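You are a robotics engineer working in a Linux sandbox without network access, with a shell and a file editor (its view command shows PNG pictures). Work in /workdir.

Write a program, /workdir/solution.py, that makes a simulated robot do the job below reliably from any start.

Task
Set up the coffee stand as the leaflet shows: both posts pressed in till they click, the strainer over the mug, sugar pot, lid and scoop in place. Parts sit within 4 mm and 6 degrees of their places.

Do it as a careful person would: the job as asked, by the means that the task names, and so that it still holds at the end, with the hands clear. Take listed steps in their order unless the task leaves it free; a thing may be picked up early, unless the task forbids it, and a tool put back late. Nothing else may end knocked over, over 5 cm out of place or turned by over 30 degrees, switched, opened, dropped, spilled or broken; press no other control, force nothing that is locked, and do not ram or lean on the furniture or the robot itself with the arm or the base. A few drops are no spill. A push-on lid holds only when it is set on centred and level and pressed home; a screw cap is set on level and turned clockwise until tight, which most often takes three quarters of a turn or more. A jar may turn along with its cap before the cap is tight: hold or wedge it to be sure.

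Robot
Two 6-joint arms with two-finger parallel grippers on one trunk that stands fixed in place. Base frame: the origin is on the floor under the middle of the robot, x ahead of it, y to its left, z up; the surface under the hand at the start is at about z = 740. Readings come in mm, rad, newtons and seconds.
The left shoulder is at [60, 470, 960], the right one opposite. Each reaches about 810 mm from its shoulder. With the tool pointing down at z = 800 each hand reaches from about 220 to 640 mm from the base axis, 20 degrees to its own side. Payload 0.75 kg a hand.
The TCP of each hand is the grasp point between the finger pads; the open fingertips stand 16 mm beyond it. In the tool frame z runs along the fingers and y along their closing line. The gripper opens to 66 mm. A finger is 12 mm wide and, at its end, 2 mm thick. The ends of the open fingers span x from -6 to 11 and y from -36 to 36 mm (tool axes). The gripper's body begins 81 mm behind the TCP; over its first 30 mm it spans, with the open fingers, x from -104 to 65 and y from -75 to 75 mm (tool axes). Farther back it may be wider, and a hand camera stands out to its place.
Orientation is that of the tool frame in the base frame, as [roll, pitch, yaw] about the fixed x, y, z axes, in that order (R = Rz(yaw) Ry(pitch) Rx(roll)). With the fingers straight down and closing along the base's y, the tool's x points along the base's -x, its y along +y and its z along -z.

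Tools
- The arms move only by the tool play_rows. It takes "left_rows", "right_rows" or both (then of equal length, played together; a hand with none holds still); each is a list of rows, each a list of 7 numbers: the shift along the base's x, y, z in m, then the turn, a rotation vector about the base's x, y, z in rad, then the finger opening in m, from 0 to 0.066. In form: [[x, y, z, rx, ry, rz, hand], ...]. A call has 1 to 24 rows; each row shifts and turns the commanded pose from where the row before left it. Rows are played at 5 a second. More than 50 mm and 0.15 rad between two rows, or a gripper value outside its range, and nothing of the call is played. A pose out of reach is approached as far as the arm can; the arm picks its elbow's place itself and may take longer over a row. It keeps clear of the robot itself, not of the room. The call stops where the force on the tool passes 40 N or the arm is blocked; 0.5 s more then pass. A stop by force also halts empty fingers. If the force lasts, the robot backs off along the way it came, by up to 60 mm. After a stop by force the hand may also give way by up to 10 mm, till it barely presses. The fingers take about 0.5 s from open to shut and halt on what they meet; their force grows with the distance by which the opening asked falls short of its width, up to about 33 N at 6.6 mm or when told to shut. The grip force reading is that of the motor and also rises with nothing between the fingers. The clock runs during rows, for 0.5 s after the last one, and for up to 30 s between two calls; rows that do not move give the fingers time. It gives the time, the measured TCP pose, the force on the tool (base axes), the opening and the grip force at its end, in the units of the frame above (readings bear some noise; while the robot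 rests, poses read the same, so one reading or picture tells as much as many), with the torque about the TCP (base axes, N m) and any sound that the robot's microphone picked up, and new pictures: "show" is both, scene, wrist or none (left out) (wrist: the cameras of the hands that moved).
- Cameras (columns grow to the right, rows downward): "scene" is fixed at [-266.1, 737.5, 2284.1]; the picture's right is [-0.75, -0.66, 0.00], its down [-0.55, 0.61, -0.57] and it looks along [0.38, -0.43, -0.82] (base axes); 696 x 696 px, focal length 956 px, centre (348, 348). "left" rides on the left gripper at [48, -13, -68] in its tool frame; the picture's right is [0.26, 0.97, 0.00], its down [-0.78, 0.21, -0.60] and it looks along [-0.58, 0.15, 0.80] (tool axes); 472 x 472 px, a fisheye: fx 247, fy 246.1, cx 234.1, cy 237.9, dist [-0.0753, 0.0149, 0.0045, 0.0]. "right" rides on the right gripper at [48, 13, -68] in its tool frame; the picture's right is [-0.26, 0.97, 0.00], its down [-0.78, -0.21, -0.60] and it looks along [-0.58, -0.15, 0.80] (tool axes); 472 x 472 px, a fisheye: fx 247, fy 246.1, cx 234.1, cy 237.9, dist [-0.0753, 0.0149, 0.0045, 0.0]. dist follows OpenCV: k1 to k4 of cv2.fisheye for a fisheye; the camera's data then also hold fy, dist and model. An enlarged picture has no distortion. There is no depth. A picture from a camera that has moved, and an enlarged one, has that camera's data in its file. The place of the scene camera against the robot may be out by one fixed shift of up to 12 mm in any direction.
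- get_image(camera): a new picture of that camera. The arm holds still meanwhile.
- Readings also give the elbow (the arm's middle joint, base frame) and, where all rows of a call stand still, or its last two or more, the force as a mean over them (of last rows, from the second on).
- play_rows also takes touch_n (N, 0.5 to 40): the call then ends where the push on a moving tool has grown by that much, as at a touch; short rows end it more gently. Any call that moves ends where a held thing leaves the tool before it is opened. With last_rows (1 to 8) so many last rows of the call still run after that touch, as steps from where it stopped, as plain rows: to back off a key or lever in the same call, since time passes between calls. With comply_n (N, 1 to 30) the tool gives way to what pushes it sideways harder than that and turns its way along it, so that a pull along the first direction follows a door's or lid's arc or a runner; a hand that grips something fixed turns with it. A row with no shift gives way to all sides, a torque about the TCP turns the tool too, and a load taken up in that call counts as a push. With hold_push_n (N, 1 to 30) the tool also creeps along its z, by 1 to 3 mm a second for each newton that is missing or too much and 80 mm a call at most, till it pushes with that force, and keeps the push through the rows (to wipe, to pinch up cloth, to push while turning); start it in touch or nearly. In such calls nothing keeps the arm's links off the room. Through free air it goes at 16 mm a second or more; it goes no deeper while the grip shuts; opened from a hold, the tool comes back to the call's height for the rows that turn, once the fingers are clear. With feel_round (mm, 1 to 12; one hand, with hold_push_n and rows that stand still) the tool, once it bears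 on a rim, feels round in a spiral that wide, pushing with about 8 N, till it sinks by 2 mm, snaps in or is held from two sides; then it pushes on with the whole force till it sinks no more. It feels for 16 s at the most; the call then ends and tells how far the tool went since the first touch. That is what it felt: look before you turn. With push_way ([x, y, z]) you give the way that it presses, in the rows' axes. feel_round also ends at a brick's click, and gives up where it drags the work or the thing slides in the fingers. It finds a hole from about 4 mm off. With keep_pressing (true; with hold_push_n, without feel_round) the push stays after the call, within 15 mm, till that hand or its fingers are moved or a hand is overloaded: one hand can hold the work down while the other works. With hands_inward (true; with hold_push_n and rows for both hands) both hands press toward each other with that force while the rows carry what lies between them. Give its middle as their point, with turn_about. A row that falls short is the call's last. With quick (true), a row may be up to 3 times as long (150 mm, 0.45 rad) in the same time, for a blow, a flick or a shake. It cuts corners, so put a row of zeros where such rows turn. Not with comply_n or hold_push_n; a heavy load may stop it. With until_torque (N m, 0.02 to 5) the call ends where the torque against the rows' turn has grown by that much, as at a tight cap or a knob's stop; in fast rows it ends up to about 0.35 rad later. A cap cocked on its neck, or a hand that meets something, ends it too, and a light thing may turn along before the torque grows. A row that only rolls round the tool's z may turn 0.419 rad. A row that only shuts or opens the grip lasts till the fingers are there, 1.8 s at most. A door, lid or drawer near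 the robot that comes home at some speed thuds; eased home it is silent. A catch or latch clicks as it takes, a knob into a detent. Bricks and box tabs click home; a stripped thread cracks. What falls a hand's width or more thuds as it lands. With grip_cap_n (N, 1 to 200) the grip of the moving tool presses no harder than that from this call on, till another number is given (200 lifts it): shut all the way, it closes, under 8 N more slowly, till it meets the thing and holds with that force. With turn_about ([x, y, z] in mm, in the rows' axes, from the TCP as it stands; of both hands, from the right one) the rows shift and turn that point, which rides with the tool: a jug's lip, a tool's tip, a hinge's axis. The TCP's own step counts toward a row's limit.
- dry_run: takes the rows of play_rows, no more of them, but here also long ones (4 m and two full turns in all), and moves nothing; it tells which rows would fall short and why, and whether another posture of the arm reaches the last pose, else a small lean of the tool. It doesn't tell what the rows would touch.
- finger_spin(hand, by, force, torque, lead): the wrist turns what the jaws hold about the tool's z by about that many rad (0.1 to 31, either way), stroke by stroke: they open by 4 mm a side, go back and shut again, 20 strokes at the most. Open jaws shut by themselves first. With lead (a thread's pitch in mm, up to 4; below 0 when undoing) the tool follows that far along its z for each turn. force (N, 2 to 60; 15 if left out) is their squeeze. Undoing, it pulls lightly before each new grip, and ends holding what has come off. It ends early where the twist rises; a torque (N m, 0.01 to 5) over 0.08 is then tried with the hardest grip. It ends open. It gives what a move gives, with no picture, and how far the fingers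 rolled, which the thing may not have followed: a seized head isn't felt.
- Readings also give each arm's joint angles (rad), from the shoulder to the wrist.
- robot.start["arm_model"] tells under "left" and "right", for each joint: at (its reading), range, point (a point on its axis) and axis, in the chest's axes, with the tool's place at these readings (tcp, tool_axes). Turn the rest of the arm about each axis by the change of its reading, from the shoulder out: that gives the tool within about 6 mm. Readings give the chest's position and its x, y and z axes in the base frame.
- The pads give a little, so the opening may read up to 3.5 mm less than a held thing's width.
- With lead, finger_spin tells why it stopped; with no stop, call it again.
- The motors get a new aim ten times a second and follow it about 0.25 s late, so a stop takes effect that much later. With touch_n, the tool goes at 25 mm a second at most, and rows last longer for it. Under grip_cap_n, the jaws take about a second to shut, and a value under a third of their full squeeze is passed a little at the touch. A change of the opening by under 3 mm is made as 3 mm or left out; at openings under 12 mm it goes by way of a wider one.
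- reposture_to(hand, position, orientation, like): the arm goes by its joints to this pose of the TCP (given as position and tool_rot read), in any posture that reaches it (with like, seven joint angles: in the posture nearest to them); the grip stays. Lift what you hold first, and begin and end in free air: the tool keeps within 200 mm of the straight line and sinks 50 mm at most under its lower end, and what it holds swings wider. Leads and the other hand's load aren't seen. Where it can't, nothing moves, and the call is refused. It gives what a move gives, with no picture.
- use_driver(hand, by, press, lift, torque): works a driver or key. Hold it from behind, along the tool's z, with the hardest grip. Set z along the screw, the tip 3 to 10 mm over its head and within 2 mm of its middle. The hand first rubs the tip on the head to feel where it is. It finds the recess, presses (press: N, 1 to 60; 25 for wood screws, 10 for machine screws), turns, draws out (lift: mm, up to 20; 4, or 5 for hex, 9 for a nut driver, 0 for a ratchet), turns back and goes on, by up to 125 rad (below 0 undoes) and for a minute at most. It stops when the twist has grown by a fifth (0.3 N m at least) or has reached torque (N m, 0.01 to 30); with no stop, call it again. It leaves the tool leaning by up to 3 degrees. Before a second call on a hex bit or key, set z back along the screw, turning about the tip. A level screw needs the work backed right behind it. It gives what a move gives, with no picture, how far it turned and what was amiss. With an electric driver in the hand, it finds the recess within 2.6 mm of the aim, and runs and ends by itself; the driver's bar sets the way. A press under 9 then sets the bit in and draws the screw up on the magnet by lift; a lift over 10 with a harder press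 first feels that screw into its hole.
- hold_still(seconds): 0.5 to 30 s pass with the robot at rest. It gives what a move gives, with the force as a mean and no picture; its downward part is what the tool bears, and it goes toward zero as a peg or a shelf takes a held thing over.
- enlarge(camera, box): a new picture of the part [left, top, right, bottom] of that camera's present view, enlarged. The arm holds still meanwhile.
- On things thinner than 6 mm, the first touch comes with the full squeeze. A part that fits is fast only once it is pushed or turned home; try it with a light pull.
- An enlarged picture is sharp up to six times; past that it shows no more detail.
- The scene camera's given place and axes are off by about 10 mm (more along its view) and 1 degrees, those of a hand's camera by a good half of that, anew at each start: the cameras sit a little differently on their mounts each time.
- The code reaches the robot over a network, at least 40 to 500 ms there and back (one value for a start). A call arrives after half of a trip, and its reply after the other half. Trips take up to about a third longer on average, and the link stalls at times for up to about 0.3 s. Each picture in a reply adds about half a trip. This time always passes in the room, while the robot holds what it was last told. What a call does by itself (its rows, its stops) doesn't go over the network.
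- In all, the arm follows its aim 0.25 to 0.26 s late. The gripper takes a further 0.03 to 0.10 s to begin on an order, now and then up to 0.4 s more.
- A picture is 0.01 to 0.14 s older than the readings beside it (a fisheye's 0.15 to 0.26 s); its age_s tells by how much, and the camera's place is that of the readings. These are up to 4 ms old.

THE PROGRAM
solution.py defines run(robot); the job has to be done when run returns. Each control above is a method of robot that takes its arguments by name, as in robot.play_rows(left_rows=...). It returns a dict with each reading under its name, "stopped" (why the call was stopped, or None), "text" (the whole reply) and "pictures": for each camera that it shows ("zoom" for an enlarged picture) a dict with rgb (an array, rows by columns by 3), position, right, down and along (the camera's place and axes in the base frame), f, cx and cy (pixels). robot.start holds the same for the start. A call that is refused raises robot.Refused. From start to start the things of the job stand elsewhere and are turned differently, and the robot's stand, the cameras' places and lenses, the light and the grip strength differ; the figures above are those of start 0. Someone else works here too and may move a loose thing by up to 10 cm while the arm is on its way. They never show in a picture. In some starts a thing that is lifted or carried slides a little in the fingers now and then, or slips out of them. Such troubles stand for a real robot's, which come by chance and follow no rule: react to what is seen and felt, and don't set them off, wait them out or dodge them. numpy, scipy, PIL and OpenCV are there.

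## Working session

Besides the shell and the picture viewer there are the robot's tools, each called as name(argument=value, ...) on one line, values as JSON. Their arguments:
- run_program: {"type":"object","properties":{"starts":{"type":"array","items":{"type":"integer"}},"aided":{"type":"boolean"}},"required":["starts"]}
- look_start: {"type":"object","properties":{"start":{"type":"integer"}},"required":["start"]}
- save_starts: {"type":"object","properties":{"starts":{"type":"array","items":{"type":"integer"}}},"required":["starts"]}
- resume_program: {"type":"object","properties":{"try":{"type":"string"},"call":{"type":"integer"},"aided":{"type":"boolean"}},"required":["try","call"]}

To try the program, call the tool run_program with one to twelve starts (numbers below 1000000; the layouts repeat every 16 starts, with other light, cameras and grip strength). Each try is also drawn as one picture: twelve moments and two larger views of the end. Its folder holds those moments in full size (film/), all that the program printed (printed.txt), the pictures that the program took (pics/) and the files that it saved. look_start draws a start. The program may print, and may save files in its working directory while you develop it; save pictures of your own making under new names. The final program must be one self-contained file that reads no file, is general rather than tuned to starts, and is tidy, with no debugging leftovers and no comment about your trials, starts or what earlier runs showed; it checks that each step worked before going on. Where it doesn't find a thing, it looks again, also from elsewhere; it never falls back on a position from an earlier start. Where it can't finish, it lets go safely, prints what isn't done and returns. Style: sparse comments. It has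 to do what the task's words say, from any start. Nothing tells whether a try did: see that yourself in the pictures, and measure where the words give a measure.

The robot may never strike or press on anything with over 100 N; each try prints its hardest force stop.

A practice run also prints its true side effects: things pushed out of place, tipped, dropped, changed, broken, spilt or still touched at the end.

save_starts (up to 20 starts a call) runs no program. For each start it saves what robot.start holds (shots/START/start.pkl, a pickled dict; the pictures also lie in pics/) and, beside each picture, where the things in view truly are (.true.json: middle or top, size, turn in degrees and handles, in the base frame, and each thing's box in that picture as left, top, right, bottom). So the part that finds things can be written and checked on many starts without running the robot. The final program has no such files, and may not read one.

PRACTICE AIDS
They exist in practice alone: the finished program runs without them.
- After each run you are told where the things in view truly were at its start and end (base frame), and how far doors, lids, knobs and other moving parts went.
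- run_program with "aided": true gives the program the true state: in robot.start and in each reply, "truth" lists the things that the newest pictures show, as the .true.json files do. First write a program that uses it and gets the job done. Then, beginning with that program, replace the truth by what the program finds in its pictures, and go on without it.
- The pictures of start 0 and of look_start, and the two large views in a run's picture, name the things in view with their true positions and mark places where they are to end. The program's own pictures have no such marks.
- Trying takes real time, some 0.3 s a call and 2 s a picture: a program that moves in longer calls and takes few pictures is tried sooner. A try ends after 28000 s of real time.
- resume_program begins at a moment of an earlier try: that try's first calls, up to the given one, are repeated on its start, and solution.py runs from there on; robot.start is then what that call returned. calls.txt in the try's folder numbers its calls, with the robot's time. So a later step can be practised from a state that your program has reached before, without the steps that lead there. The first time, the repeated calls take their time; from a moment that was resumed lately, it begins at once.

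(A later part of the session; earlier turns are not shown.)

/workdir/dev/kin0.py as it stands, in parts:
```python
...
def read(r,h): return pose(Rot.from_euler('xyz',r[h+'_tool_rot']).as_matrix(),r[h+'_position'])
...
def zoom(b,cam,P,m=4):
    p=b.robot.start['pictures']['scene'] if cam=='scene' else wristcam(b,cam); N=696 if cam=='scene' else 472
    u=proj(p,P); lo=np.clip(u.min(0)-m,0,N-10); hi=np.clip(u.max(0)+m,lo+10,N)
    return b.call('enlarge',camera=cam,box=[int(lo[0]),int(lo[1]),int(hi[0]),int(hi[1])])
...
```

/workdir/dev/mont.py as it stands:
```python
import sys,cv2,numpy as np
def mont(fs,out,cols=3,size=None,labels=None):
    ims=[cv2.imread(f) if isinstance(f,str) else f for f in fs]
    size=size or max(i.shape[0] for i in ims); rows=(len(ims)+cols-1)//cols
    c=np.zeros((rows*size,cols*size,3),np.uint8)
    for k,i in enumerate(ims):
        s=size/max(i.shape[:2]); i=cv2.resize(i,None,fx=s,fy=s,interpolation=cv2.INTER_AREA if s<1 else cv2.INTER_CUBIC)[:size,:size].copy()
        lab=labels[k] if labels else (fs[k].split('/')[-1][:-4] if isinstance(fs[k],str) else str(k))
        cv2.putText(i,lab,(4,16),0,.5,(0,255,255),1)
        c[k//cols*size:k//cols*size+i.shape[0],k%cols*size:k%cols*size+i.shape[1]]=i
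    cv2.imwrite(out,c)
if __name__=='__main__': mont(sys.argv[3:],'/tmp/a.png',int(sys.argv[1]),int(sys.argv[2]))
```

View /tmp/a.png

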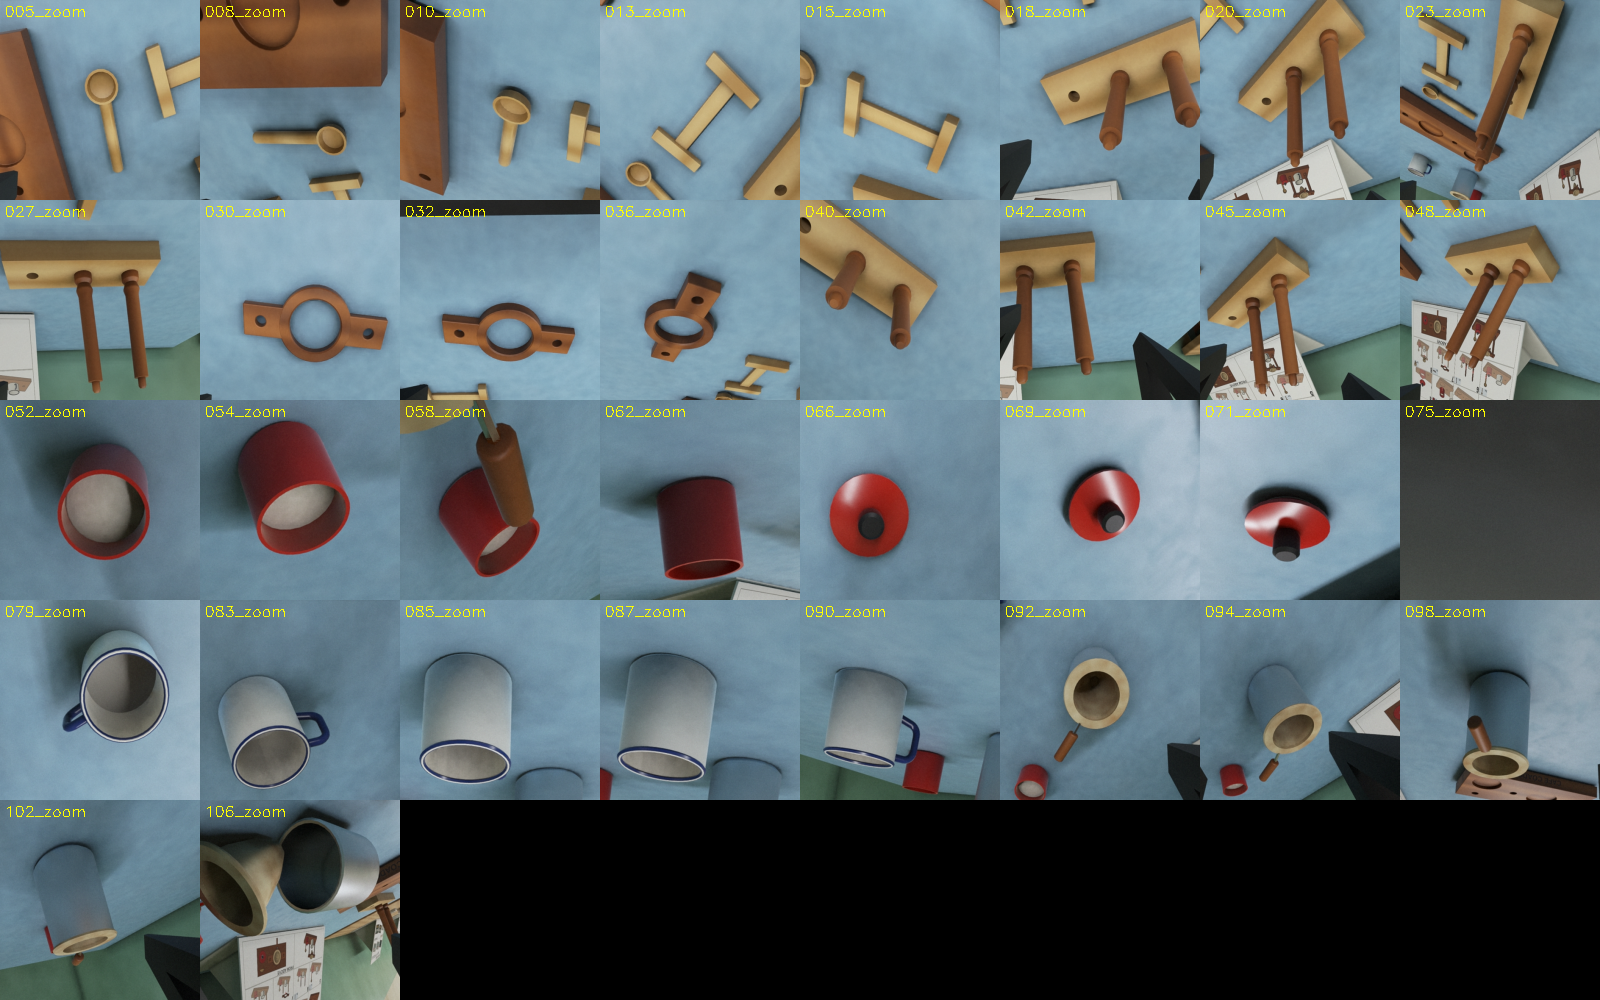

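```bash
mkdir -p /workdir/src; cd /workdir; cat > src/a_geom.py <<'E'
"""Sets up the coffee stand: plans each move on a model of the table, guides it by the hand cameras."""
import itertools
import math

import cv2
import numpy as np
from scipy import ndimage
from scipy.spatial import ConvexHull
from scipy.spatial.transform import Rotation

PI = math.pi
DEG = PI / 180
X, Y, Z = np.eye(3)
DOWN = np.diag([-1.0, 1.0, -1.0])


# ---------------------------------------------------------------- poses

def rotv(v):
    return cv2.Rodrigues(np.asarray(v, float))[0]


def logr(R):
    return Rotation.from_matrix(R).as_rotvec()


def rot_z(a):
    c, s = math.cos(a), math.sin(a)
    return np.array([[c, -s, 0], [s, c, 0], [0, 0, 1.0]])


def rot_y(a):
    c, s = math.cos(a), math.sin(a)
    return np.array([[c, 0, s], [0, 1.0, 0], [-s, 0, c]])


def pose(R=None, p=(0, 0, 0)):
    T = np.eye(4)
    if R is not None:
        T[:3, :3] = R
    T[:3, 3] = p
    return T


def flat_pose(x, y, z, yaw=0.0):
    return pose(rot_z(yaw), (x, y, z))


def inv(T):
    return pose(T[:3, :3].T, -T[:3, :3].T @ T[:3, 3])


def apply(T, P):
    return np.asarray(P, float) @ T[:3, :3].T + T[:3, 3]


def shifted(T, d):
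    return pose(T[:3, :3], T[:3, 3] + d)


def nudged(T, x):
    """T moved by x[:3] and turned by x[3:] about its own origin, both in world axes."""
    return pose(rotv(x[3:]) @ T[:3, :3], T[:3, 3] + x[:3])


def between(A, B):
    return np.r_[B[:3, 3] - A[:3, 3], logr(B[:3, :3] @ A[:3, :3].T)]


def norm(v):
    return float(np.linalg.norm(v))


def unit(v):
    v = np.asarray(v, float)
    return v / (np.linalg.norm(v, axis=-1, keepdims=True) + 1e-12)


def wrap(a):
    return (a + PI) % (2 * PI) - PI


def yaw_of(T):
    return math.atan2(T[1, 0] - T[0, 1], T[0, 0] + T[1, 1])


def tilt_of(T):
    return math.acos(min(1.0, max(-1.0, T[2, 2])))


def turn_between(a, b):
    c = np.cross(a, b)
    if norm(c) < 1e-9 and np.dot(a, b) < 0:
        return rotv(PI * unit(np.cross(a, [0.6, 0.8, 0.01])))
    return rotv(unit(c) * math.atan2(norm(c), np.dot(a, b)))


E
cat > src/b_shape.py <<'E'
# ---------------------------------------------------------------- shapes

TABLE, WOOD, PINE, RED, WHITE, BLACK, NAVY, HOLE, STEEL = range(9)


class Lathe:
    """A body of revolution about z; the profile runs with the material on its left."""

    def __init__(self, profile, paint, at=None, solid=True, plain=()):
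        self.prof = np.array(profile, float)
        self.at = np.eye(4) if at is None else at
        self.solid, self.plain = solid, plain
        self.paint = np.broadcast_to(paint, len(profile) - 1)
        self.a, self.d = self.prof[:-1], np.diff(self.prof, axis=0)
        self.len2 = (self.d ** 2).sum(1)
        n = unit(self.d[:, ::-1] * [1, -1])
        n[np.abs(n[:, 0]) < 1e-4, 0] = 1e-4
        self.n, self.c = n, (n * self.a).sum(1)
        lo, hi = self.prof[:, 1].min(), self.prof[:, 1].max()
        self.mid = np.array([0, 0, (lo + hi) / 2])
        self.radius = math.hypot(self.prof[:, 0].max(), (hi - lo) / 2)

    def hit(self, o, D):
        nr, nz = self.n.T
        e = self.c - nz * o[2]
        A = np.outer(D[:, 0] ** 2 + D[:, 1] ** 2, nr ** 2) - np.outer(D[:, 2] ** 2, nz ** 2) + 1e-15
        B = np.outer(D[:, :2] @ o[:2], nr ** 2) + np.outer(D[:, 2], e * nz)
        disc = B * B - A * (nr ** 2 * (o[:2] @ o[:2]) - e * e)
        root = np.sqrt(np.maximum(disc, 0))
        t = np.stack([(-B - root) / A, (-B + root) / A])
        z = o[2] + t * D[:, 2:]
        r = np.hypot(o[0] + t * D[:, :1], o[1] + t * D[:, 1:2])
        u = ((r - self.a[:, 0]) * self.d[:, 0] + (z - self.a[:, 1]) * self.d[:, 1]) / self.len2
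        ok = (disc >= 0) & (t > 1) & (u >= 0) & (u <= 1) & (np.abs(nr * r + nz * z - self.c) < 0.05)
        t = np.where(ok, t, np.inf).min(0)
        k = t.argmin(1)
        t = t[np.arange(len(D)), k]
        out = unit(o[:2] + np.minimum(t, 1e4)[:, None] * D[:, :2])
        return t, self.paint[k], np.c_[out * nr[k, None], nz[k]]

    def edges(self, eye, step):
        P, W = [], []
        for i, (r, z) in enumerate(self.prof):
            inner = 0 < i < len(self.n)
            if r < 0.5 or i in self.plain or (inner and self.n[i - 1] @ self.n[i] > 0.97
                                              and self.paint[i - 1] == self.paint[i]):
                continue
            a = np.linspace(0, 2 * PI, max(12, int(2 * PI * r / step)), endpoint=False)
            P.append(np.c_[r * np.cos(a), r * np.sin(a), z + 0 * a])
            W.append(np.c_[-np.sin(a), np.cos(a), 0 * a])
        far, way = math.hypot(eye[0], eye[1]) + 1e-9, math.atan2(eye[1], eye[0])
        for a, d, n, c in zip(self.a, self.d, self.n, self.c):
            cos = (c - n[1] * eye[2]) / (n[0] * far)
            if n[0] > 0.05 and abs(cos) < 1:
                count = max(1, int(norm(d) / step + 0.5))
                line = a + np.outer((np.arange(count) + 0.5) / count, d)
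                for phi in (way - math.acos(cos), way + math.acos(cos)):
                    spread = np.array([[math.cos(phi), math.sin(phi), 0], [0, 0, 1]])
                    P.append(line @ spread)
                    W.append(np.tile(unit(d) @ spread, (count, 1)))
        return P, W

    def distance(self, P):
        q = np.c_[np.hypot(P[:, 0], P[:, 1]), P[:, 2]][:, None] - self.a
        u = np.clip((q * self.d).sum(2) / self.len2, 0, 1)
        gap = np.sqrt(((q - u[..., None] * self.d) ** 2).sum(2).min(1))
        v = q[..., 1] / np.where(self.d[:, 1] == 0, 1e-12, self.d[:, 1])
        inside = ((v >= 0) & (v < 1) & (v * self.d[:, 0] > q[..., 0])).sum(1) % 2
        return np.where(inside, -gap, gap)


class Block:
    """A convex body, with round holes (x, y, r, floor z) sunk along its z."""

    def __init__(self, corners, paint, at=None, holes=(), solid=True):
        self.corners = np.array(corners, float)
        self.at = np.eye(4) if at is None else at
        self.paint, self.holes, self.solid = paint, holes, solid
        hull = ConvexHull(self.corners)
        eq = hull.equations
        self.planes = eq[np.unique(eq.round(5), axis=0, return_index=True)[1]]
        self.lines = sorted({tuple(sorted(np.delete(s, k))) for i, s in enumerate(hull.simplices) for k in range(3)
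                             if eq[i, :3] @ eq[hull.neighbors[i, k], :3] < 0.9999})
        self.mid = (self.corners.min(0) + self.corners.max(0)) / 2
        self.radius = np.linalg.norm(self.corners - self.mid, axis=1).max()

    def hit(self, o, D):
        slope = D @ self.planes[:, :3].T + 1e-12
        t = -(self.planes[:, :3] @ o + self.planes[:, 3]) / slope
        enter = np.where(slope < 0, t, -np.inf)
        k, near = enter.argmax(1), enter.max(1)
        ok = (near < np.where(slope > 0, t, np.inf).min(1)) & (near > 1)
        for x, y, r, _ in self.holes:
            ok &= np.hypot(o[0] + near * D[:, 0] - x, o[1] + near * D[:, 1] - y) > r
        return np.where(ok, near, np.inf), np.full(len(D), self.paint), self.planes[k, :3]

    def edges(self, eye, step):
        P, W = [], []
        for i, j in self.lines:
            a, d = self.corners[i], self.corners[j] - self.corners[i]
            count = max(1, int(norm(d) / step + 0.5))
            P.append(a + np.outer((np.arange(count) + 0.5) / count, d))
            W.append(np.tile(unit(d), (count, 1)))
        return P, W

    def distance(self, P):
        d = (P @ self.planes[:, :3].T + self.planes[:, 3]).max(1)
        for x, y, r, floor in self.holes:
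            d = np.maximum(d, np.minimum(r - np.hypot(P[:, 0] - x, P[:, 1] - y), P[:, 2] - floor))
        return d


def box(x0, x1, y0, y1, z0, z1, paint, holes=()):
    parts = [Block(list(itertools.product((x0, x1), (y0, y1), (z0, z1))), paint, holes=holes)]
    for x, y, r, floor in holes:
        wall = [(r, z1), (r, max(floor, z0))] + [(0, floor)] * (floor > z0)
        deep = z1 - max(floor, z0) > r
        parts.append(Lathe(wall, HOLE if deep else paint, pose(p=(x, y, 0)), solid=False,
                           plain=(1,) * (deep and floor > z0)))
    return parts


def rod(a, b, r, paint, plain=(1, 2)):
    d = np.subtract(b, a)
    return Lathe([(0, 0), (r, 0), (r, norm(d)), (0, norm(d))], paint, pose(turn_between(Z, unit(d)), a), plain=plain)


def cast(bodies, eye, D):
    """First hits of rays on (parts, pose) bodies: distance, paint, normal and the body's number."""
    t = np.full(len(D), np.inf)
    paint, normal, owner = np.zeros(len(D), int), np.zeros((len(D), 3)), np.full(len(D), -1)
    for number, (parts, T) in enumerate(bodies):
        for part in parts:
            F = T @ part.at
            mid = apply(F, part.mid) - eye
            near = np.flatnonzero(mid @ mid - np.maximum(D @ mid, 0) ** 2 < part.radius ** 2 + 1)
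            if len(near):
                s, p, n = part.hit((eye - F[:3, 3]) @ F[:3, :3], D[near] @ F[:3, :3])
                first = s < t[near]
                k = near[first]
                t[k], paint[k], normal[k], owner[k] = s[first], p[first], n[first] @ F[:3, :3].T, number
    return t, paint, normal, owner


def edge_points(parts, eye, step):
    P, W = [], []
    for part in parts:
        p, w = part.edges(apply(inv(part.at), eye), step)
        if p:
            P.append(apply(part.at, np.vstack(p)))
            W.append(np.vstack(w) @ part.at[:3, :3].T)
    return np.vstack(P), np.vstack(W)


def distance(parts, T, P, within=1e9):
    d = np.full(len(P), float(within))
    for part in parts:
        if part.solid:
            L = apply(inv(T @ part.at), P)
            near = ((L - part.mid) ** 2).sum(1) < (part.radius + within) ** 2
            if near.any():
                d[near] = np.minimum(d[near], part.distance(L[near]))
    return d


E
cat > /tmp/a.py <<'E'
import cv2,numpy as np,pickle
np.set_printoptions(suppress=True,linewidth=200,precision=2)
for s in range(16):
    o=[]
    for c in ('left','right','scene'):
        im=cv2.imread(f'/workdir/shots/{s}/pics/000_{c}.png')[:,:,::-1].astype(float)+4
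        a=np.log(im[...,0]/im[...,1]); b=np.log(im[...,2]/im[...,1]); m=(b-a>.15)&(b>-.0)&(im[...,1]>70)
        o.append([np.median(a[m]),np.median(b[m]),np.median(im[...,1][m]),a[m].std(),b[m].std()])
    print(s,*np.array(o))
E
python3 /tmp/a.py
```

```text
0 [ -0.18   0.05 175.     0.03   0.01] [ -0.2    0.03 173.     0.03   0.01] [ -0.24   0.07 161.     0.03   0.01]
1 [ -0.18   0.05 175.     0.03   0.01] [ -0.17   0.04 163.     0.03   0.01] [ -0.23   0.08 164.     0.03   0.01]
2 [ -0.22   0.06 176.     0.03   0.01] [ -0.22   0.05 147.     0.03   0.01] [ -0.3    0.11 152.     0.03   0.01]
3 [ -0.22   0.08 167.     0.03   0.01] [ -0.23   0.13 135.     0.05   0.02] [ -0.22   0.08 144.     0.03   0.02]
4 [ -0.21   0.07 153.     0.04   0.02] [ -0.22   0.07 166.     0.04   0.01] [ -0.21   0.07 126.     0.03   0.01]
5 [ -0.2    0.08 169.     0.04   0.02] [ -0.15   0.03 154.     0.02   0.01] [ -0.19   0.06 131.     0.03   0.01]
6 [ -0.19   0.09 158.     0.03   0.02] [ -0.24   0.11 176.     0.04   0.02] [ -0.2    0.09 138.     0.03   0.01]
7 [ -0.18   0.04 145.     0.03   0.01] [ -0.2    0.06 153.     0.03   0.01] [ -0.22   0.07 134.     0.03   0.02]
8 [ -0.17   0.04 188.     0.02   0.01] [ -0.25   0.07 136.     0.04   0.02] [ -0.17   0.06 150.     0.03   0.01]
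9 [ -0.2    0.09 176.     0.03   0.01] [ -0.23   0.1  149.     0.04   0.02] [ -0.18   0.08 161.     0.02   0.01]
10 [ -0.24   0.15 170.     0.04   0.03] [ -0.2    0.12 138.     0.04   0.02] [ -0.27   0.17 116.     0.09   0.03]
11 [ -0.21   0.08 186.     0.04   0.02] [ -0.23   0.11 160.     0.04   0.02] [ -0.26   0.12 135.     0.03   0.01]
12 [ -0.24   0.13 167.     0.04   0.02] [ -0.26   0.11 145.     0.04   0.02] [ -0.21   0.08 130.     0.03   0.01]
13 [ -0.23   0.09 144.     0.04   0.02] [ -0.21   0.08 150.     0.04   0.01] [ -0.22   0.08 148.     0.03   0.01]
14 [ -0.2    0.07 183.     0.04   0.02] [ -0.19   0.09 161.     0.05   0.01] [ -0.2    0.07 164.     0.04   0.02]
15 [ -0.15   0.05 150.     0.02   0.01] [ -0.22   0.08 143.     0.04   0.02] [ -0.18   0.05 138.     0.03   0.01]
```

```bash
cd /workdir; cat > src/d_view.py <<'E'
# ---------------------------------------------------------------- pictures

def step_up(x, lo, hi):
    return np.clip((x - lo) / (hi - lo), 0, 1)


def paint_scores(F):
    """How well each colour (log brightness, log red/green, log blue/green) suits each paint."""
    L, a, b = F[..., 0], F[..., 1], F[..., 2]
    warm = a - b
    lit = step_up(L, -2.1, -1.7)
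    yellow = step_up(-b - 0.25 * a, 0.03, 0.12)
    S = np.empty(L.shape + (9,), np.float32)
    S[..., TABLE] = step_up(-warm, -0.08, 0.06) * step_up(-b, -0.5, -0.35) * step_up(L, -1.7, -1.2)
    S[..., WOOD] = step_up(a, 0.12, 0.24) * yellow * step_up(a + 0.55 * b, 0.0, 0.08) * lit
    S[..., PINE] = step_up(-b, 0.08, 0.2) * step_up(a, -0.03, 0.04) * step_up(-a - 0.55 * b, -0.08, 0.02) * lit
    S[..., RED] = step_up(a, 0.35, 0.6) * step_up(b + 0.25 * a, -0.05, 0.08)
    S[..., WHITE] = step_up(warm, -0.26, -0.12) * step_up(-warm, -0.4, -0.25) * step_up(L, -1.2, -0.8)
    S[..., BLACK] = step_up(-np.abs(warm), -0.45, -0.25) * step_up(-L, 0.55, 1.0)
    S[..., NAVY] = step_up(b, 0.17, 0.3) * step_up(-L, 0.2, 0.5)
    S[..., HOLE] = step_up(-L, 0.5, 1.0)
    S[..., STEEL] = 0.5
    return S


class View:
    """An enlarged picture with its camera's pose (x right, y down, z ahead)."""

    def __init__(self, picture, camera, white=1.0):
        self.T = camera
        self.f, self.centre = picture["f"], np.array([picture["cx"], picture["cy"]])
        rgb = cv2.GaussianBlur(picture["rgb"].astype(np.float32), (0, 0), 0.7) * np.float32(white)
        log = np.log(rgb + 8)
        self.size = rgb.shape[0]
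        self.F = np.dstack([np.log((rgb.mean(2) + 8) / 170), log[..., 0] - log[..., 1], log[..., 2] - log[..., 1]])
        self.S = paint_scores(self.F)

    @property
    def eye(self):
        return self.T[:3, 3]

    def project(self, P):
        C = (P - self.eye) @ self.T[:3, :3]
        return self.centre + self.f * C[..., :2] / np.maximum(C[..., 2:], 1.0)

    def rays(self, uv):
        uv = (np.asarray(uv, float) - self.centre) / self.f
        return unit(np.c_[uv, np.ones(len(uv))]) @ self.T[:3, :3].T

    def on_plane(self, uv, z):
        D = self.rays(uv)
        return self.eye + D * ((z - self.eye[2]) / np.minimum(D[:, 2], -0.05))[:, None]

    def inside(self, uv, margin=2):
        return ((uv > margin) & (uv < self.size - margin)).all(-1)

    def sample(self, uv):
        uv = (uv - 0.5).astype(np.float32)
        return cv2.remap(self.F, uv[..., 0], uv[..., 1], cv2.INTER_LINEAR, borderMode=cv2.BORDER_REPLICATE)

    def score(self, uv, paint):
        ij = np.clip(uv.astype(int), 0, self.size - 1)
        return self.S[ij[..., 1], ij[..., 0], paint]


class Outline:
    """The edges of a body that a view should show, with the paint on either side of each."""

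    def __init__(self, view, parts, T, others=(), pixels=6.0, margin=2):
        self.view = view
        local_eye = apply(inv(T), view.eye)
        gap = np.min([norm(local_eye - apply(p.at, p.mid)) for p in parts])
        L, W = edge_points(parts, local_eye, float(np.clip(pixels * gap / view.f, 0.8, 8)))
        P = apply(T, L)
        uv = view.project(P)
        along = view.project(P + 0.1 * W @ T[:3, :3].T) - uv
        keep = view.inside(uv, margin) & ((P - view.eye) @ view.T[:3, 2] > 10)
        self.id = np.flatnonzero(keep)
        L, P, uv, n = L[keep], P[keep], uv[keep], unit(along[keep])[:, ::-1] * [1, -1]
        depth = np.linalg.norm(P - view.eye, axis=1)
        off = n * np.clip(0.3 * view.f / depth, 0.4, 1.2)[:, None]
        hits = cast([(parts, T)] + list(others), view.eye, view.rays(np.vstack([uv - off, uv + off])))
        t, paint, normal, owner = (h.reshape(2, len(P), *h.shape[1:]) for h in hits)
        t = np.minimum(t, 1e4)
        seen = ((owner == 0) & (np.abs(t - depth) < 4)).any(0) & (t > depth - 4).all(0)
        seen &= ~((owner > 0) & (t < depth - 1)).any(0)
        crease = np.abs((normal[0] * normal[1]).sum(1)) < 0.9
        jump = np.abs(t[0] - t[1]) > 4
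        differ = paint[0] != paint[1]
        keep = seen & (differ | crease | jump)
        self.id, self.L, self.uv, self.n, self.paint = self.id[keep], L[keep], uv[keep], n[keep], paint[:, keep]
        self.own = owner[:, keep] == 0
        self.bold = differ[keep]
        self.weight = np.where(differ, 1.0, np.where(jump, 0.45, 0.25))[keep]

    def __len__(self):
        return len(self.L)

    def search(self, reach):
        """The three likeliest edges across each point: their offsets in pixels and their strengths."""
        s = np.arange(-reach - 3, reach + 4.0)
        uv = self.uv[:, None] + self.n[:, None] * s[:, None]
        side = self.n[:, None, ::-1] * [1.3, -1.3]
        F = (self.view.sample(uv) + self.view.sample(uv + side) + self.view.sample(uv - side)) / 3
        G = F[:, 4:-2] - F[:, 2:-4]
        grad = np.sqrt(0.5 * G[..., 0] ** 2 + G[..., 1] ** 2 + G[..., 2] ** 2)
        S = paint_scores(F)
        k = np.arange(len(self))
        first, second = S[k, :, self.paint[0]], S[k, :, self.paint[1]]
        suits = [np.maximum(first[:, :-6], first[:, 1:-5]), np.maximum(second[:, 6:], second[:, 5:-1])]
        rise = (second[:, 6:] - second[:, :-6] + first[:, :-6] - first[:, 6:]) / 2
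        darker = np.where(self.paint[0] == HOLE, 1, np.where(self.paint[1] == HOLE, -1, 0))[:, None] * G[..., 0]
        gate = np.where(self.bold[:, None], 0.15 + 0.85 * step_up(np.maximum(rise, 3 * darker), 0, 0.4), 1)
        gate = gate * np.where(self.bold[:, None] & ((rise < -0.1) | (darker < 0)), 0.2, 1)
        for i in (0, 1):
            gate = gate * np.where(self.own[i, :, None], 0.25 + 0.75 * suits[i], 1)
        mid, before, after = grad[:, 1:-1], grad[:, :-2], grad[:, 2:]
        peak = (mid >= before) & (mid > after) & self.view.inside(uv[:, 4:-4], 1)
        power = np.where(peak, gate[:, 1:-1] * mid ** 2 / (mid ** 2 + 0.05 ** 2) * (0.6 + 0.4 * step_up(mid, 0, 0.3)), 0)
        where = s[4:-4] + 0.5 * (before - after) / np.minimum(before - 2 * mid + after, -1e-6)
        best = np.argsort(-power, axis=1)[:, :3]
        self.found, self.power = where[k[:, None], best], power[k[:, None], best]

    def match(self, T, sigma):
        """Distance from each point of the body at T to its likeliest edge, and the trust in that edge."""
        now = ((self.view.project(apply(T, self.L)) - self.uv) * self.n).sum(1)
        miss = self.found - now[:, None]
        trust = self.power / (1 + (miss / sigma) ** 2) ** 2
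        k = np.arange(len(self)), trust.argmax(1)
        return miss[k], trust[k] * self.weight

    def slopes(self, T):
        P = apply(T, self.L)
        C = (P - self.view.eye) @ self.view.T[:3, :3]
        g = np.c_[self.n, -(self.n * C[:, :2]).sum(1) / C[:, 2]] * self.view.f / C[:, 2:] @ self.view.T[:3, :3].T
        return np.c_[g, np.cross(P - T[:3, 3], g)]

    def overlap(self, shifts, gap):
        """For each shift in the picture, how well the paints on both sides of the edges agree."""
        k = np.flatnonzero(self.bold)
        k = k[::len(k) // 150 + 1]
        if len(k) < 5:
            return np.zeros(len(shifts))
        total = 0
        for i, sign in ((0, -1), (1, 1)):
            uv = self.uv[k] + shifts[:, None]
            here = self.view.score(uv + sign * gap * self.n[k], self.paint[i, k])
            there = self.view.score(uv - sign * gap * self.n[k], self.paint[i, k])
            counts = np.where(self.own[i, k], 1.0, 0.4) * self.view.inside(uv)
            total = total + ((here - 0.6 * there) * counts).mean(1)
        return total / 1.4


class Fit:
    def __init__(self, T, quality=0.0, cover=0, info=None):
        self.T, self.quality, self.cover = T, quality, cover
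        self.spread = np.full(6, 99.0) if info is None else np.sqrt(np.diag(np.linalg.inv(info)))


def slide(view, parts, T, others, reach, margin=2):
    """Moves the body across the picture, by up to reach mm, to where its colours agree best."""
    outline = Outline(view, parts, T, others, margin=margin)
    if len(outline) < 8:
        return T, 0.0
    middle = apply(T, outline.L.mean(0))
    depth = (middle - view.eye) @ view.T[:3, 2]
    span = reach * view.f / depth
    best = np.zeros(2)
    for stride, count in ((max(span / 12, 1.5), 12), (max(span / 36, 1.0), 3)):
        grid = np.arange(-count, count + 1) * stride
        shifts = best + np.stack(np.meshgrid(grid, grid), -1).reshape(-1, 2)
        shifts = shifts[np.linalg.norm(shifts, axis=1) < span * 1.1 + 2]
        scores = outline.overlap(shifts, max(2.0, 0.8 * stride)) - 0.03 * (shifts ** 2).sum(1) / span ** 2
        best = shifts[scores.argmax()]
    ray = view.rays([view.project(middle) + best])[0]
    return shifted(T, view.eye + ray * norm(middle - view.eye) - middle), scores.max()


def refine(views, parts, T, prior, sigmas, others=(), reaches=(12, 7, 4), axes=None):
    """The pose whose outline lies best on the views' edges; prior and sigmas (along axes) hold it back."""
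    A = np.eye(6) if axes is None else np.kron(np.eye(2), axes.T)
    stiff = A.T @ np.diag(1 / np.square(sigmas)) @ A
    info = stiff
    for reach in reaches:
        outlines = [o for o in (Outline(v, parts, T, others) for v in views) if len(o) > 3]
        if not outlines:
            return Fit(T)
        for o in outlines:
            o.search(reach)
        for sigma in np.geomspace(reach * 0.7, max(1.0, reach * 0.25), 6):
            info, pull = stiff.copy(), stiff @ between(T, prior)
            for o in outlines:
                miss, trust = o.match(T, sigma)
                J = o.slopes(T)
                trust = trust * min(1.0, 150 / len(o)) / (0.6 * sigma) ** 2
                info += J.T @ (J * trust[:, None])
                pull += J.T @ (miss * trust)
            T = nudged(T, np.linalg.solve(info, pull))
    good = total = 0.0
    for o in outlines:
        miss, trust = o.match(T, 2.0)
        good += (np.minimum(trust / o.weight / 0.45, 1) * (np.abs(miss) < 2) * o.weight ** 2).sum()
        total += (o.weight ** 2).sum()
    return Fit(T, good / total, total, info)


E
cat > dev/shapes0.py <<'E'
P0={
'base':dict(px1=-94,px2=22,pr=6.5,mx=-36,mr=29,md=5,sx=82,sy=-22,sr=26,sd=5,kx=88,ky=32,kr=7),
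'mug':dict(r=26.2,r0=25,z0=1.2,rb=27.5,zb=53.3,ri=24.2,rbi=23.5,rw1=26.2,rw2=24.5,top=56,fl=3,hy=43.5,hz0=12,hz1=47,hr=3.2,hc=6),
'pot':dict(r=24.5,ri=22,sug=32,top=46),
'lid':dict(rp=21,z1=6,r=25,z2=8,z3=12,rk=8,z4=24,rt=6,top=26),
'scoop':dict(r=6,hl=76,rb=15,ri=13,yb=2,r2=13,rf=10,yf=2),
'post':dict(rp=6,zp=14,rc=11,z1=21,rn=8,z2=25,r3=10,z3=31,r4=9,z4=38,r5=9,zs=145,rt=5,z6=154,r7=2),
'yoke':dict(ro=39,ri=27,w=17,hx=58,hr=6.5,h=12,L=76),
'strainer':dict(r=34,ri=24,t=4,r2=32,ay=38,az=6,by=79,bz=22,hr=6.5,rs=23,rm=19,zm=-25,rb=5),
'beaker':dict(r=32),
'block':dict(hr=7,hx=60),
'rest':dict(a=39,w=8,h=6),
}
def build(name,p):
    p=type('P',(),p)
    if name=='base': return box(-118,118,-56,56,0,24,WOOD,[(p.px1,0,p.pr,8),(p.px2,0,p.pr,8),(p.mx,0,p.mr,24-p.md),(p.sx,p.sy,p.sr,24-p.sd),(p.kx,p.ky,p.kr,6)])
    if name=='mug':
        pts=[(0,-p.r,p.hz0),(0,-p.hy+p.hc,p.hz0),(0,-p.hy,p.hz0+p.hc),(0,-p.hy,p.hz1-p.hc),(0,-p.hy+p.hc,p.hz1),(0,-p.r,p.hz1)]
        return [Lathe([(0,0),(p.r0,0),(p.r,p.z0),(p.r,p.zb),(p.rb,p.zb+1.2),(p.rw1,p.top),(p.rw2,p.top),(p.rbi,p.zb+1.2),(p.ri,p.zb),(p.ri,p.fl),(0,p.fl)],[WHITE]*3+[NAVY,NAVY,WHITE,NAVY,NAVY,WHITE,WHITE])]+[rod(a,b,p.hr,NAVY) for a,b in zip(pts,pts[1:])]
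    if name=='pot': return [Lathe([(0,0),(p.r,0),(p.r,p.top),(p.ri,p.top),(p.ri,p.sug),(0,p.sug)],[RED]*4+[WHITE])]
    if name=='lid': return [Lathe([(0,0),(p.rp,0),(p.rp,p.z1),(p.r,p.z1),(p.r,p.z2),(p.rk,p.z3),(p.rk,p.z4),(p.rt,p.top),(0,p.top)],[RED]*5+[BLACK]*3)]
    if name=='scoop': return [rod((0,0,0),(0,0,p.hl),p.r,PINE,()),Lathe([(0,-6),(p.r2,-p.yb),(p.rb,6),(p.ri,6),(p.rf,-p.yf+2),(0,-4)],PINE,pose(rotv(X*PI/2),(0,0,89)))]
    if name=='post': return [Lathe([(0,0),(p.rp,0),(p.rp,p.zp),(p.rc,p.zp),(p.rc,p.z1),(p.rn,p.z2),(p.r3,p.z3),(p.r4,p.z4),(p.r5,p.zs),(p.rt,p.zs),(p.rt,p.z6),(p.r7,158),(0,158)],WOOD)]
    if name=='yoke': return [Lathe([(p.ri,0),(p.ro,0),(p.ro,p.h),(p.ri,p.h),(p.ri,0)],WOOD,plain=(4,))]+box(33,p.L,-p.w,p.w,0,p.h,WOOD,[(p.hx,0,p.hr,-9)])+box(-p.L,-33,-p.w,p.w,0,p.h,WOOD,[(-p.hx,0,p.hr,-9)])
    if name=='strainer': return [Lathe([(0,-56),(p.rb,-55),(p.rm,p.zm),(p.rs+1,0),(p.r,0),(p.r,p.t-1),(p.r2,p.t),(p.ri,p.t),(p.rm-1,p.zm),(0,-54)],PINE,plain=(1,2,8)),rod((0,-p.ay,p.az),(0,-p.by,p.bz),p.hr,WOOD,())]
    if name=='beaker': return [Lathe([(0,0),(p.r,0),(p.r,80),(p.r-2,80),(p.r-2,2),(0,2)],STEEL)]
    if name=='block': return box(-90,90,-30,30,0,22,PINE,[(-p.hx,0,p.hr,8),(0,0,p.hr,8),(p.hx,0,p.hr,8)])
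    if name=='rest': return box(-51,-p.a,-30,30,0,12,PINE)+box(p.a,51,-30,30,0,12,PINE)+box(-p.a,p.a,-p.w,p.w,0,p.h,PINE)
NAMES={'stand base':'base','coffee scoop':'scoop','enamel mug':'mug','sugar pot':'pot','sugar pot lid':'lid','ring yoke':'yoke','flannel strainer':'strainer','turned post':'post','strainer beaker':'beaker','yoke rest':'rest','peg block':'block'}
def truthpose(t,up=True):
    n=NAMES[t['name']]; c=np.array(t['centre'],float); R=rot_z(t['yaw']*DEG)
    if n=='scoop':
        R=R@rotv(X*(-PI/2 if up else PI/2)); return pose(R,c-R@[0,0,52])
    off={'mug':(0,-10,28),'strainer':(0,-24,-24)}.get(n,(0,0,t['size'][2]/2))
    return pose(R,c-R@off)
E
cat > dev/base.py <<'E'
import sys,json,glob,pickle,time
for f in ('a_geom','b_shape','d_view'): exec(open(f'/workdir/src/{f}.py').read())
exec(open('/workdir/dev/shapes0.py').read())
sys.path.insert(0,'/workdir/dev')
from mont import mont
np.set_printoptions(suppress=True,linewidth=200,precision=2)
def loadpic(f):
    p=json.load(open(f[:-4]+'.json')); p={k:(np.array(v) if isinstance(v,list) else v) for k,v in p.items()}; p['rgb']=cv2.imread(f)[:,:,::-1]; return p
def campose(p):
    U,_,V=np.linalg.svd(np.array([p['right'],p['down'],p['along']]).T); return pose(U@V,p['position'])
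def loadview(f):
    p=loadpic(f); v=View(p,campose(p)); v.rgb=p['rgb']; return v
def draw(v,bodies,k=2,others=()):
    im=cv2.resize(v.rgb[:,:,::-1],None,fx=k,fy=k,interpolation=cv2.INTER_CUBIC)
    for parts,T in bodies:
        o=Outline(v,parts,T,others)
        if len(o)<2: continue
        o.search(4); m,t=o.match(T,2)
        for u,mm,tt,w in zip(o.uv,m,t,o.weight):
            cv2.circle(im,tuple(int(a) for a in (u*k-.5)*16),18,(0,255,0) if abs(mm)<1.5 and tt/w>.25 else ((0,0,255) if w>.9 else (0,200,255)),-1,cv2.LINE_AA,4)
    return im
E
cat > /tmp/a.py <<'E'
exec(open('dev/base.py').read())
fs=sorted(glob.glob('runs/004_start9/pics/*zoom.png'))[15:31]
ims=[]; parts=build('base',P0['base'])
for f in fs[:6]:
    v=loadview(f); T0=flat_pose(488,-18,740,-13*DEG); t=time.time()
    T,s=slide(v,parts,T0,(),30); F=refine([v],parts,T,T0,[20,20,20,.1,.1,.1],reaches=(20,12,7,4))
    print(s,F.quality,between(T0,F.T)*[1,1,1,57,57,57],F.spread*[1,1,1,57,57,57],time.time()-t)
    ims.append(draw(v,[(parts,F.T)]))
mont(ims,'/tmp/a.png',3,530)
E
python3 /tmp/a.py
```

```text
0.35803604297580743 0.7540638668184791 [13.36 12.33  0.46  1.8  -0.48 -2.55] [0.22 0.21 0.35 0.21 0.18 0.12] 0.06902408599853516
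0.4866859726861519 0.8659087812310794 [-6.09  5.64 -8.75  1.68  0.24 -2.99] [0.11 0.18 0.42 0.36 0.3  0.1 ] 0.0934295654296875
0.4796091812436285 0.8072794981951616 [  6.75 -10.98 -11.08   1.17  -2.06  -2.3 ] [0.23 0.24 0.43 0.45 0.19 0.1 ] 0.058091163635253906
0.39858649648768835 0.7085721609707211 [ 10.26  -7.21 -18.95   6.47  -3.51  -2.45] [0.15 0.36 0.63 0.39 0.21 0.12] 0.06087446212768555
0.38899711929245373 0.9223250731365261 [16.5  -1.77 -0.23  1.9  -0.54 -2.85] [0.18 0.09 0.24 0.25 0.12 0.05] 0.06889748573303223
0.41298969084389797 0.8122263928096538 [-11.   -10.42 -10.48   2.87  -2.01  -2.76] [0.19 0.57 0.56 0.24 0.16 0.16] 0.06039786338806152
```

View /tmp/a.png

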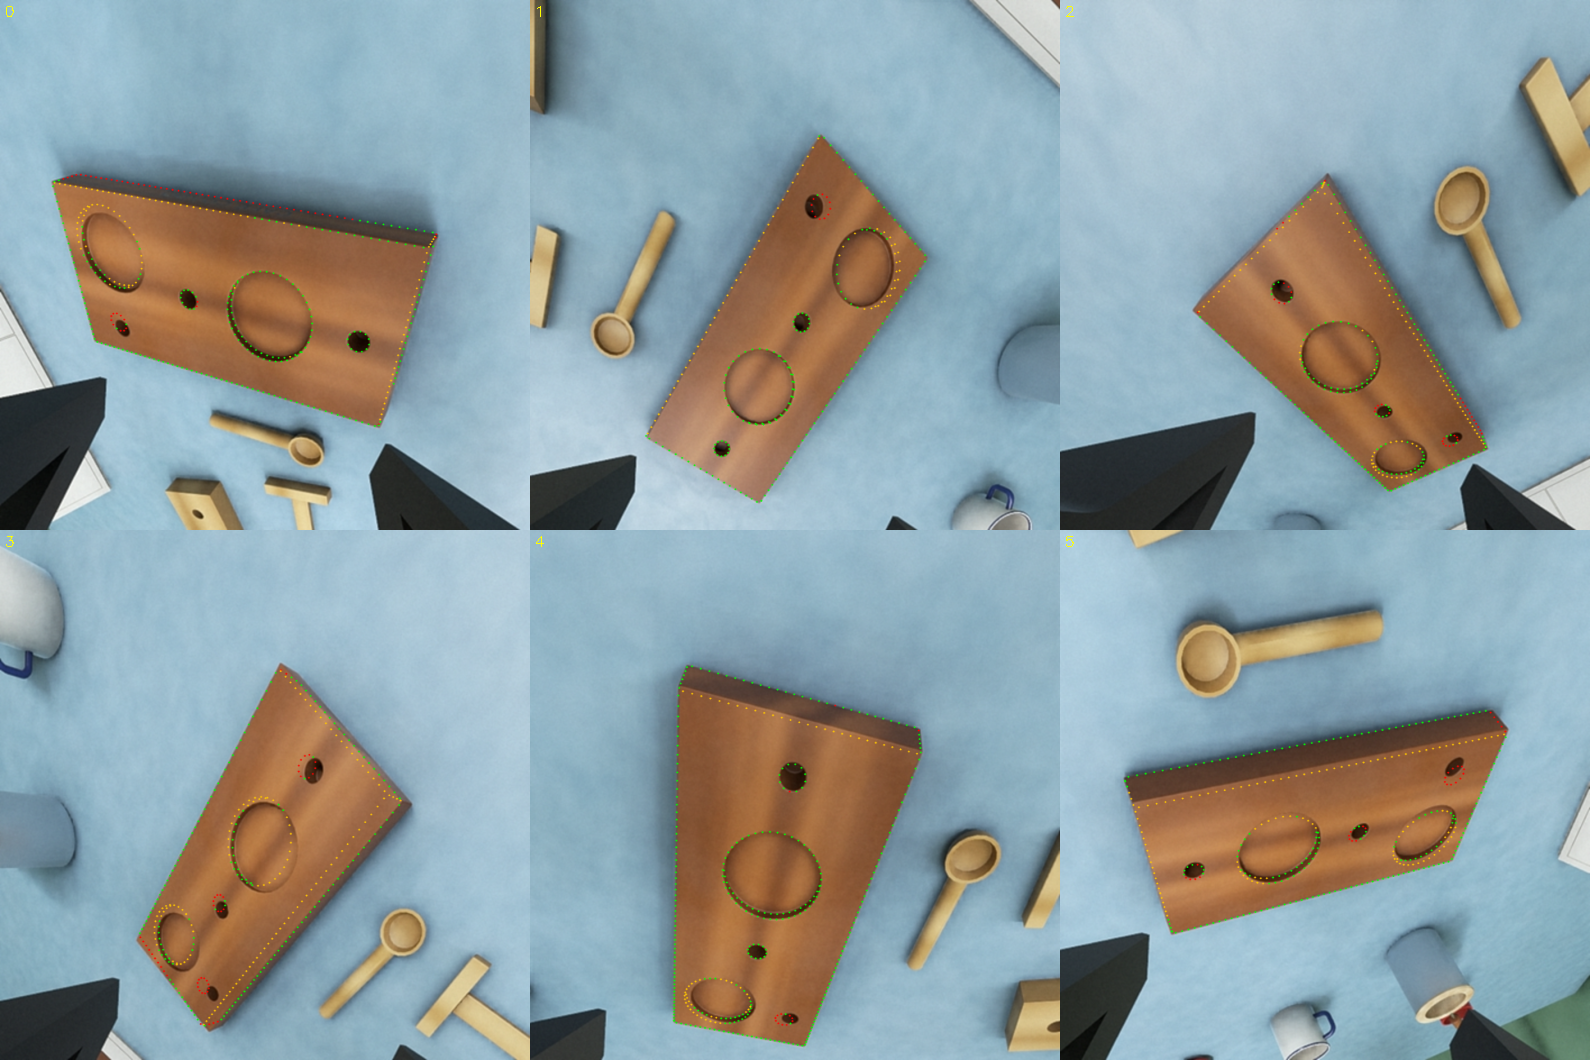

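```bash
cd /workdir; cat > dev/bundle.py <<'E'
exec(open('/workdir/dev/base.py').read())
def step_of(view,parts,T):
    le=apply(inv(T),view.eye); gap=np.min([norm(le-apply(p.at,p.mid)) for p in parts]); return le,float(np.clip(6*gap/view.f,.8,8))
def bundle(name,items,p,free,rounds=(10,10,7,7,5,4,4,4),psig=3.,bld=None):
    bld=bld or (lambda p:build(name,p)); p=dict(p); p00=dict(p)
    for reach in rounds:
        parts=bld(p); pert=[(bld({**p,k:p[k]+1e-3}),bld({**p,k:p[k]-1e-3})) for k in free]
        H=np.eye(len(free))/psig**2; g=np.array([(p00[k]-p[k])/psig**2 for k in free]); qs=[]
        for it in items:
            v=it['v']; oth=it.get('others',())
            F=refine([v],parts,it['T'],it['prior'],it['sig'],oth,reaches=(reach,)); it['T']=T=F.T; it['q']=F.quality; qs.append(F.quality)
            if F.quality<it.get('minq',.45): continue
            o=Outline(v,parts,T,oth); o.search(reach); sg=max(1,reach*.4); m,tr=o.match(T,sg); tr=tr*min(1,150/len(o))/(.6*sg)**2
            le,st=step_of(v,parts,T); L0=edge_points(parts,le,st)[0]; J=o.slopes(T); Js=[]
            for a,b in pert:
                L1=edge_points(a,le,st)[0]; e=1e-3
                if len(L1)!=len(L0): L1=edge_points(b,le,st)[0]; e=-1e-3
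                Js.append((((L1-L0)[o.id]@T[:3,:3].T)*J[:,:3]).sum(1)/e if len(L1)==len(L0) else np.zeros(len(o)))
            Js=np.array(Js).T; S=np.diag(1/np.square(it['sig']))
            A=J.T@(J*tr[:,None])+S; B=J.T@(Js*tr[:,None]); ga=J.T@(m*tr)+S@between(T,it['prior'])
            H+=Js.T@(Js*tr[:,None])-B.T@np.linalg.solve(A,B); g+=Js.T@(m*tr)-B.T@np.linalg.solve(A,ga)
        d=np.linalg.solve(H,g)
        for k,x in zip(free,d): p[k]+=float(np.clip(x*1.3,-2,2))
    sd=np.sqrt(np.diag(np.linalg.inv(H)))
    print(name,'q',np.round(np.percentile(qs,[10,50,90]),2),', '.join(f'{k}={p[k]:.2f}({s:.2f})' for k,s in zip(free,sd)))
    return p
E
cat > /tmp/a.py <<'E'
exec(open('dev/bundle.py').read())
p=dict(P0['base']); p.update(sx=80,sy=-19,sr=25,kx=85,ky=35)
items=[]; parts=build('base',p)
for s,c in ((9,(488,-18,-13)),(15,(410,34,-167)),(4,(506,64,-175))):
    L=pickle.load(open(f'runs/004_start{s}/log.pkl','rb')); fs=sorted(glob.glob(f'runs/004_start{s}/pics/*zoom.png'))
    Z_=[(i,l) for i,l in enumerate(L) if l[0]=='enlarge']
    for (i,l),f in zip(Z_,fs):
        if l[1]['camera']=='scene' or l[1]['box']==[120,110,350,340]: continue
        v=loadview(f); T0=flat_pose(c[0],c[1],740,c[2]*DEG); T,sc=slide(v,parts,T0,(),35)
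        F=refine([v],parts,T,T,[10,10,10,.03,.03,.05],reaches=(20,12,7))
        items.append(dict(v=v,T=F.T,prior=T0,sig=[20,20,20,.1,.1,.1],s=s,h=l[1]['camera'],r=L[i-1][2],f=f,cmd=L[i-1][5]))
p=bundle('base',items,p,list(p))
print([round(i['q'],2) for i in items])
pickle.dump([{**{k:v for k,v in i.items() if k!='v'},'cam':i['v'].T} for i in items],open('/tmp/basefits.pkl','wb'))
parts=build('base',p)
mont([draw(i['v'],[(parts,i['T'])]) for i in sorted(items,key=lambda i:i['q'])[:6]],'/tmp/a.png',3,500)
E
time python3 /tmp/a.py
```

```text
base q [0.74 0.9  0.97] px1=-93.40(0.07), px2=23.04(0.07), pr=6.03(0.03), mx=-35.12(0.06), mr=28.64(0.04), md=5.32(0.14), sx=80.33(0.06), sy=-18.22(0.06), sr=25.22(0.04), sd=5.54(0.16), kx=85.34(0.06), ky=36.15(0.06), kr=6.19(0.04)
[np.float64(0.82), np.float64(0.96), np.float64(0.86), np.float64(0.82), np.float64(0.95), np.float64(0.87), np.float64(0.9), np.float64(0.95), np.float64(0.74), np.float64(0.98), np.float64(0.76), np.float64(0.94), np.float64(0.87), np.float64(0.81), np.float64(0.92), np.float64(0.82), np.float64(0.69), np.float64(0.71), np.float64(0.92), np.float64(0.86), np.float64(0.91), np.float64(0.74), np.float64(0.96), np.float64(0.84), np.float64(0.85), np.float64(0.79), np.float64(0.93), np.float64(0.74), np.float64(0.76), np.float64(1.0), np.float64(0.88), np.float64(0.93), np.float64(0.95), np.float64(0.93), np.float64(0.96), np.float64(0.98), np.float64(0.94), np.float64(0.97), np.float64(0.97), np.float64(0.96), np.float64(0.94), np.float64(0.95), np.float64(0.92), np.float64(0.95), np.float64(0.94), np.float64(0.96), np.float64(0.97), np.float64(0.94), np.float64(0.97), np.float64(0.88), np.float64(0.75), np.float64(0.68), np.float64(0.74), np.float64(0.88), np.float64(0.83), np.float64(0.78), np.float64(0.82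), np.float64(0.74), np.float64(0.77), np.float64(0.5), np.float64(0.85), np.float64(0.78), np.float64(0.94), np.float64(0.78), np.float64(0.97), np.float64(0.86), np.float64(0.96), np.float64(0.97), np.float64(1.0), np.float64(0.98), np.float64(0.93), np.float64(0.93), np.float64(0.98), np.float64(0.92), np.float64(0.98), np.float64(0.97), np.float64(0.99), np.float64(0.96), np.float64(0.81), np.float64(0.93), np.float64(0.78), np.float64(0.86), np.float64(0.66), np.float64(0.76), np.float64(0.94), np.float64(0.78), np.float64(0.91), np.float64(0.74), np.float64(0.88), np.float64(0.66), np.float64(0.96), np.float64(0.76), np.float64(0.77), np.float64(0.66), np.float64(0.7), np.float64(0.95)]
real	0m42.257s
user	0m33.927s
sys	0m8.510s
```

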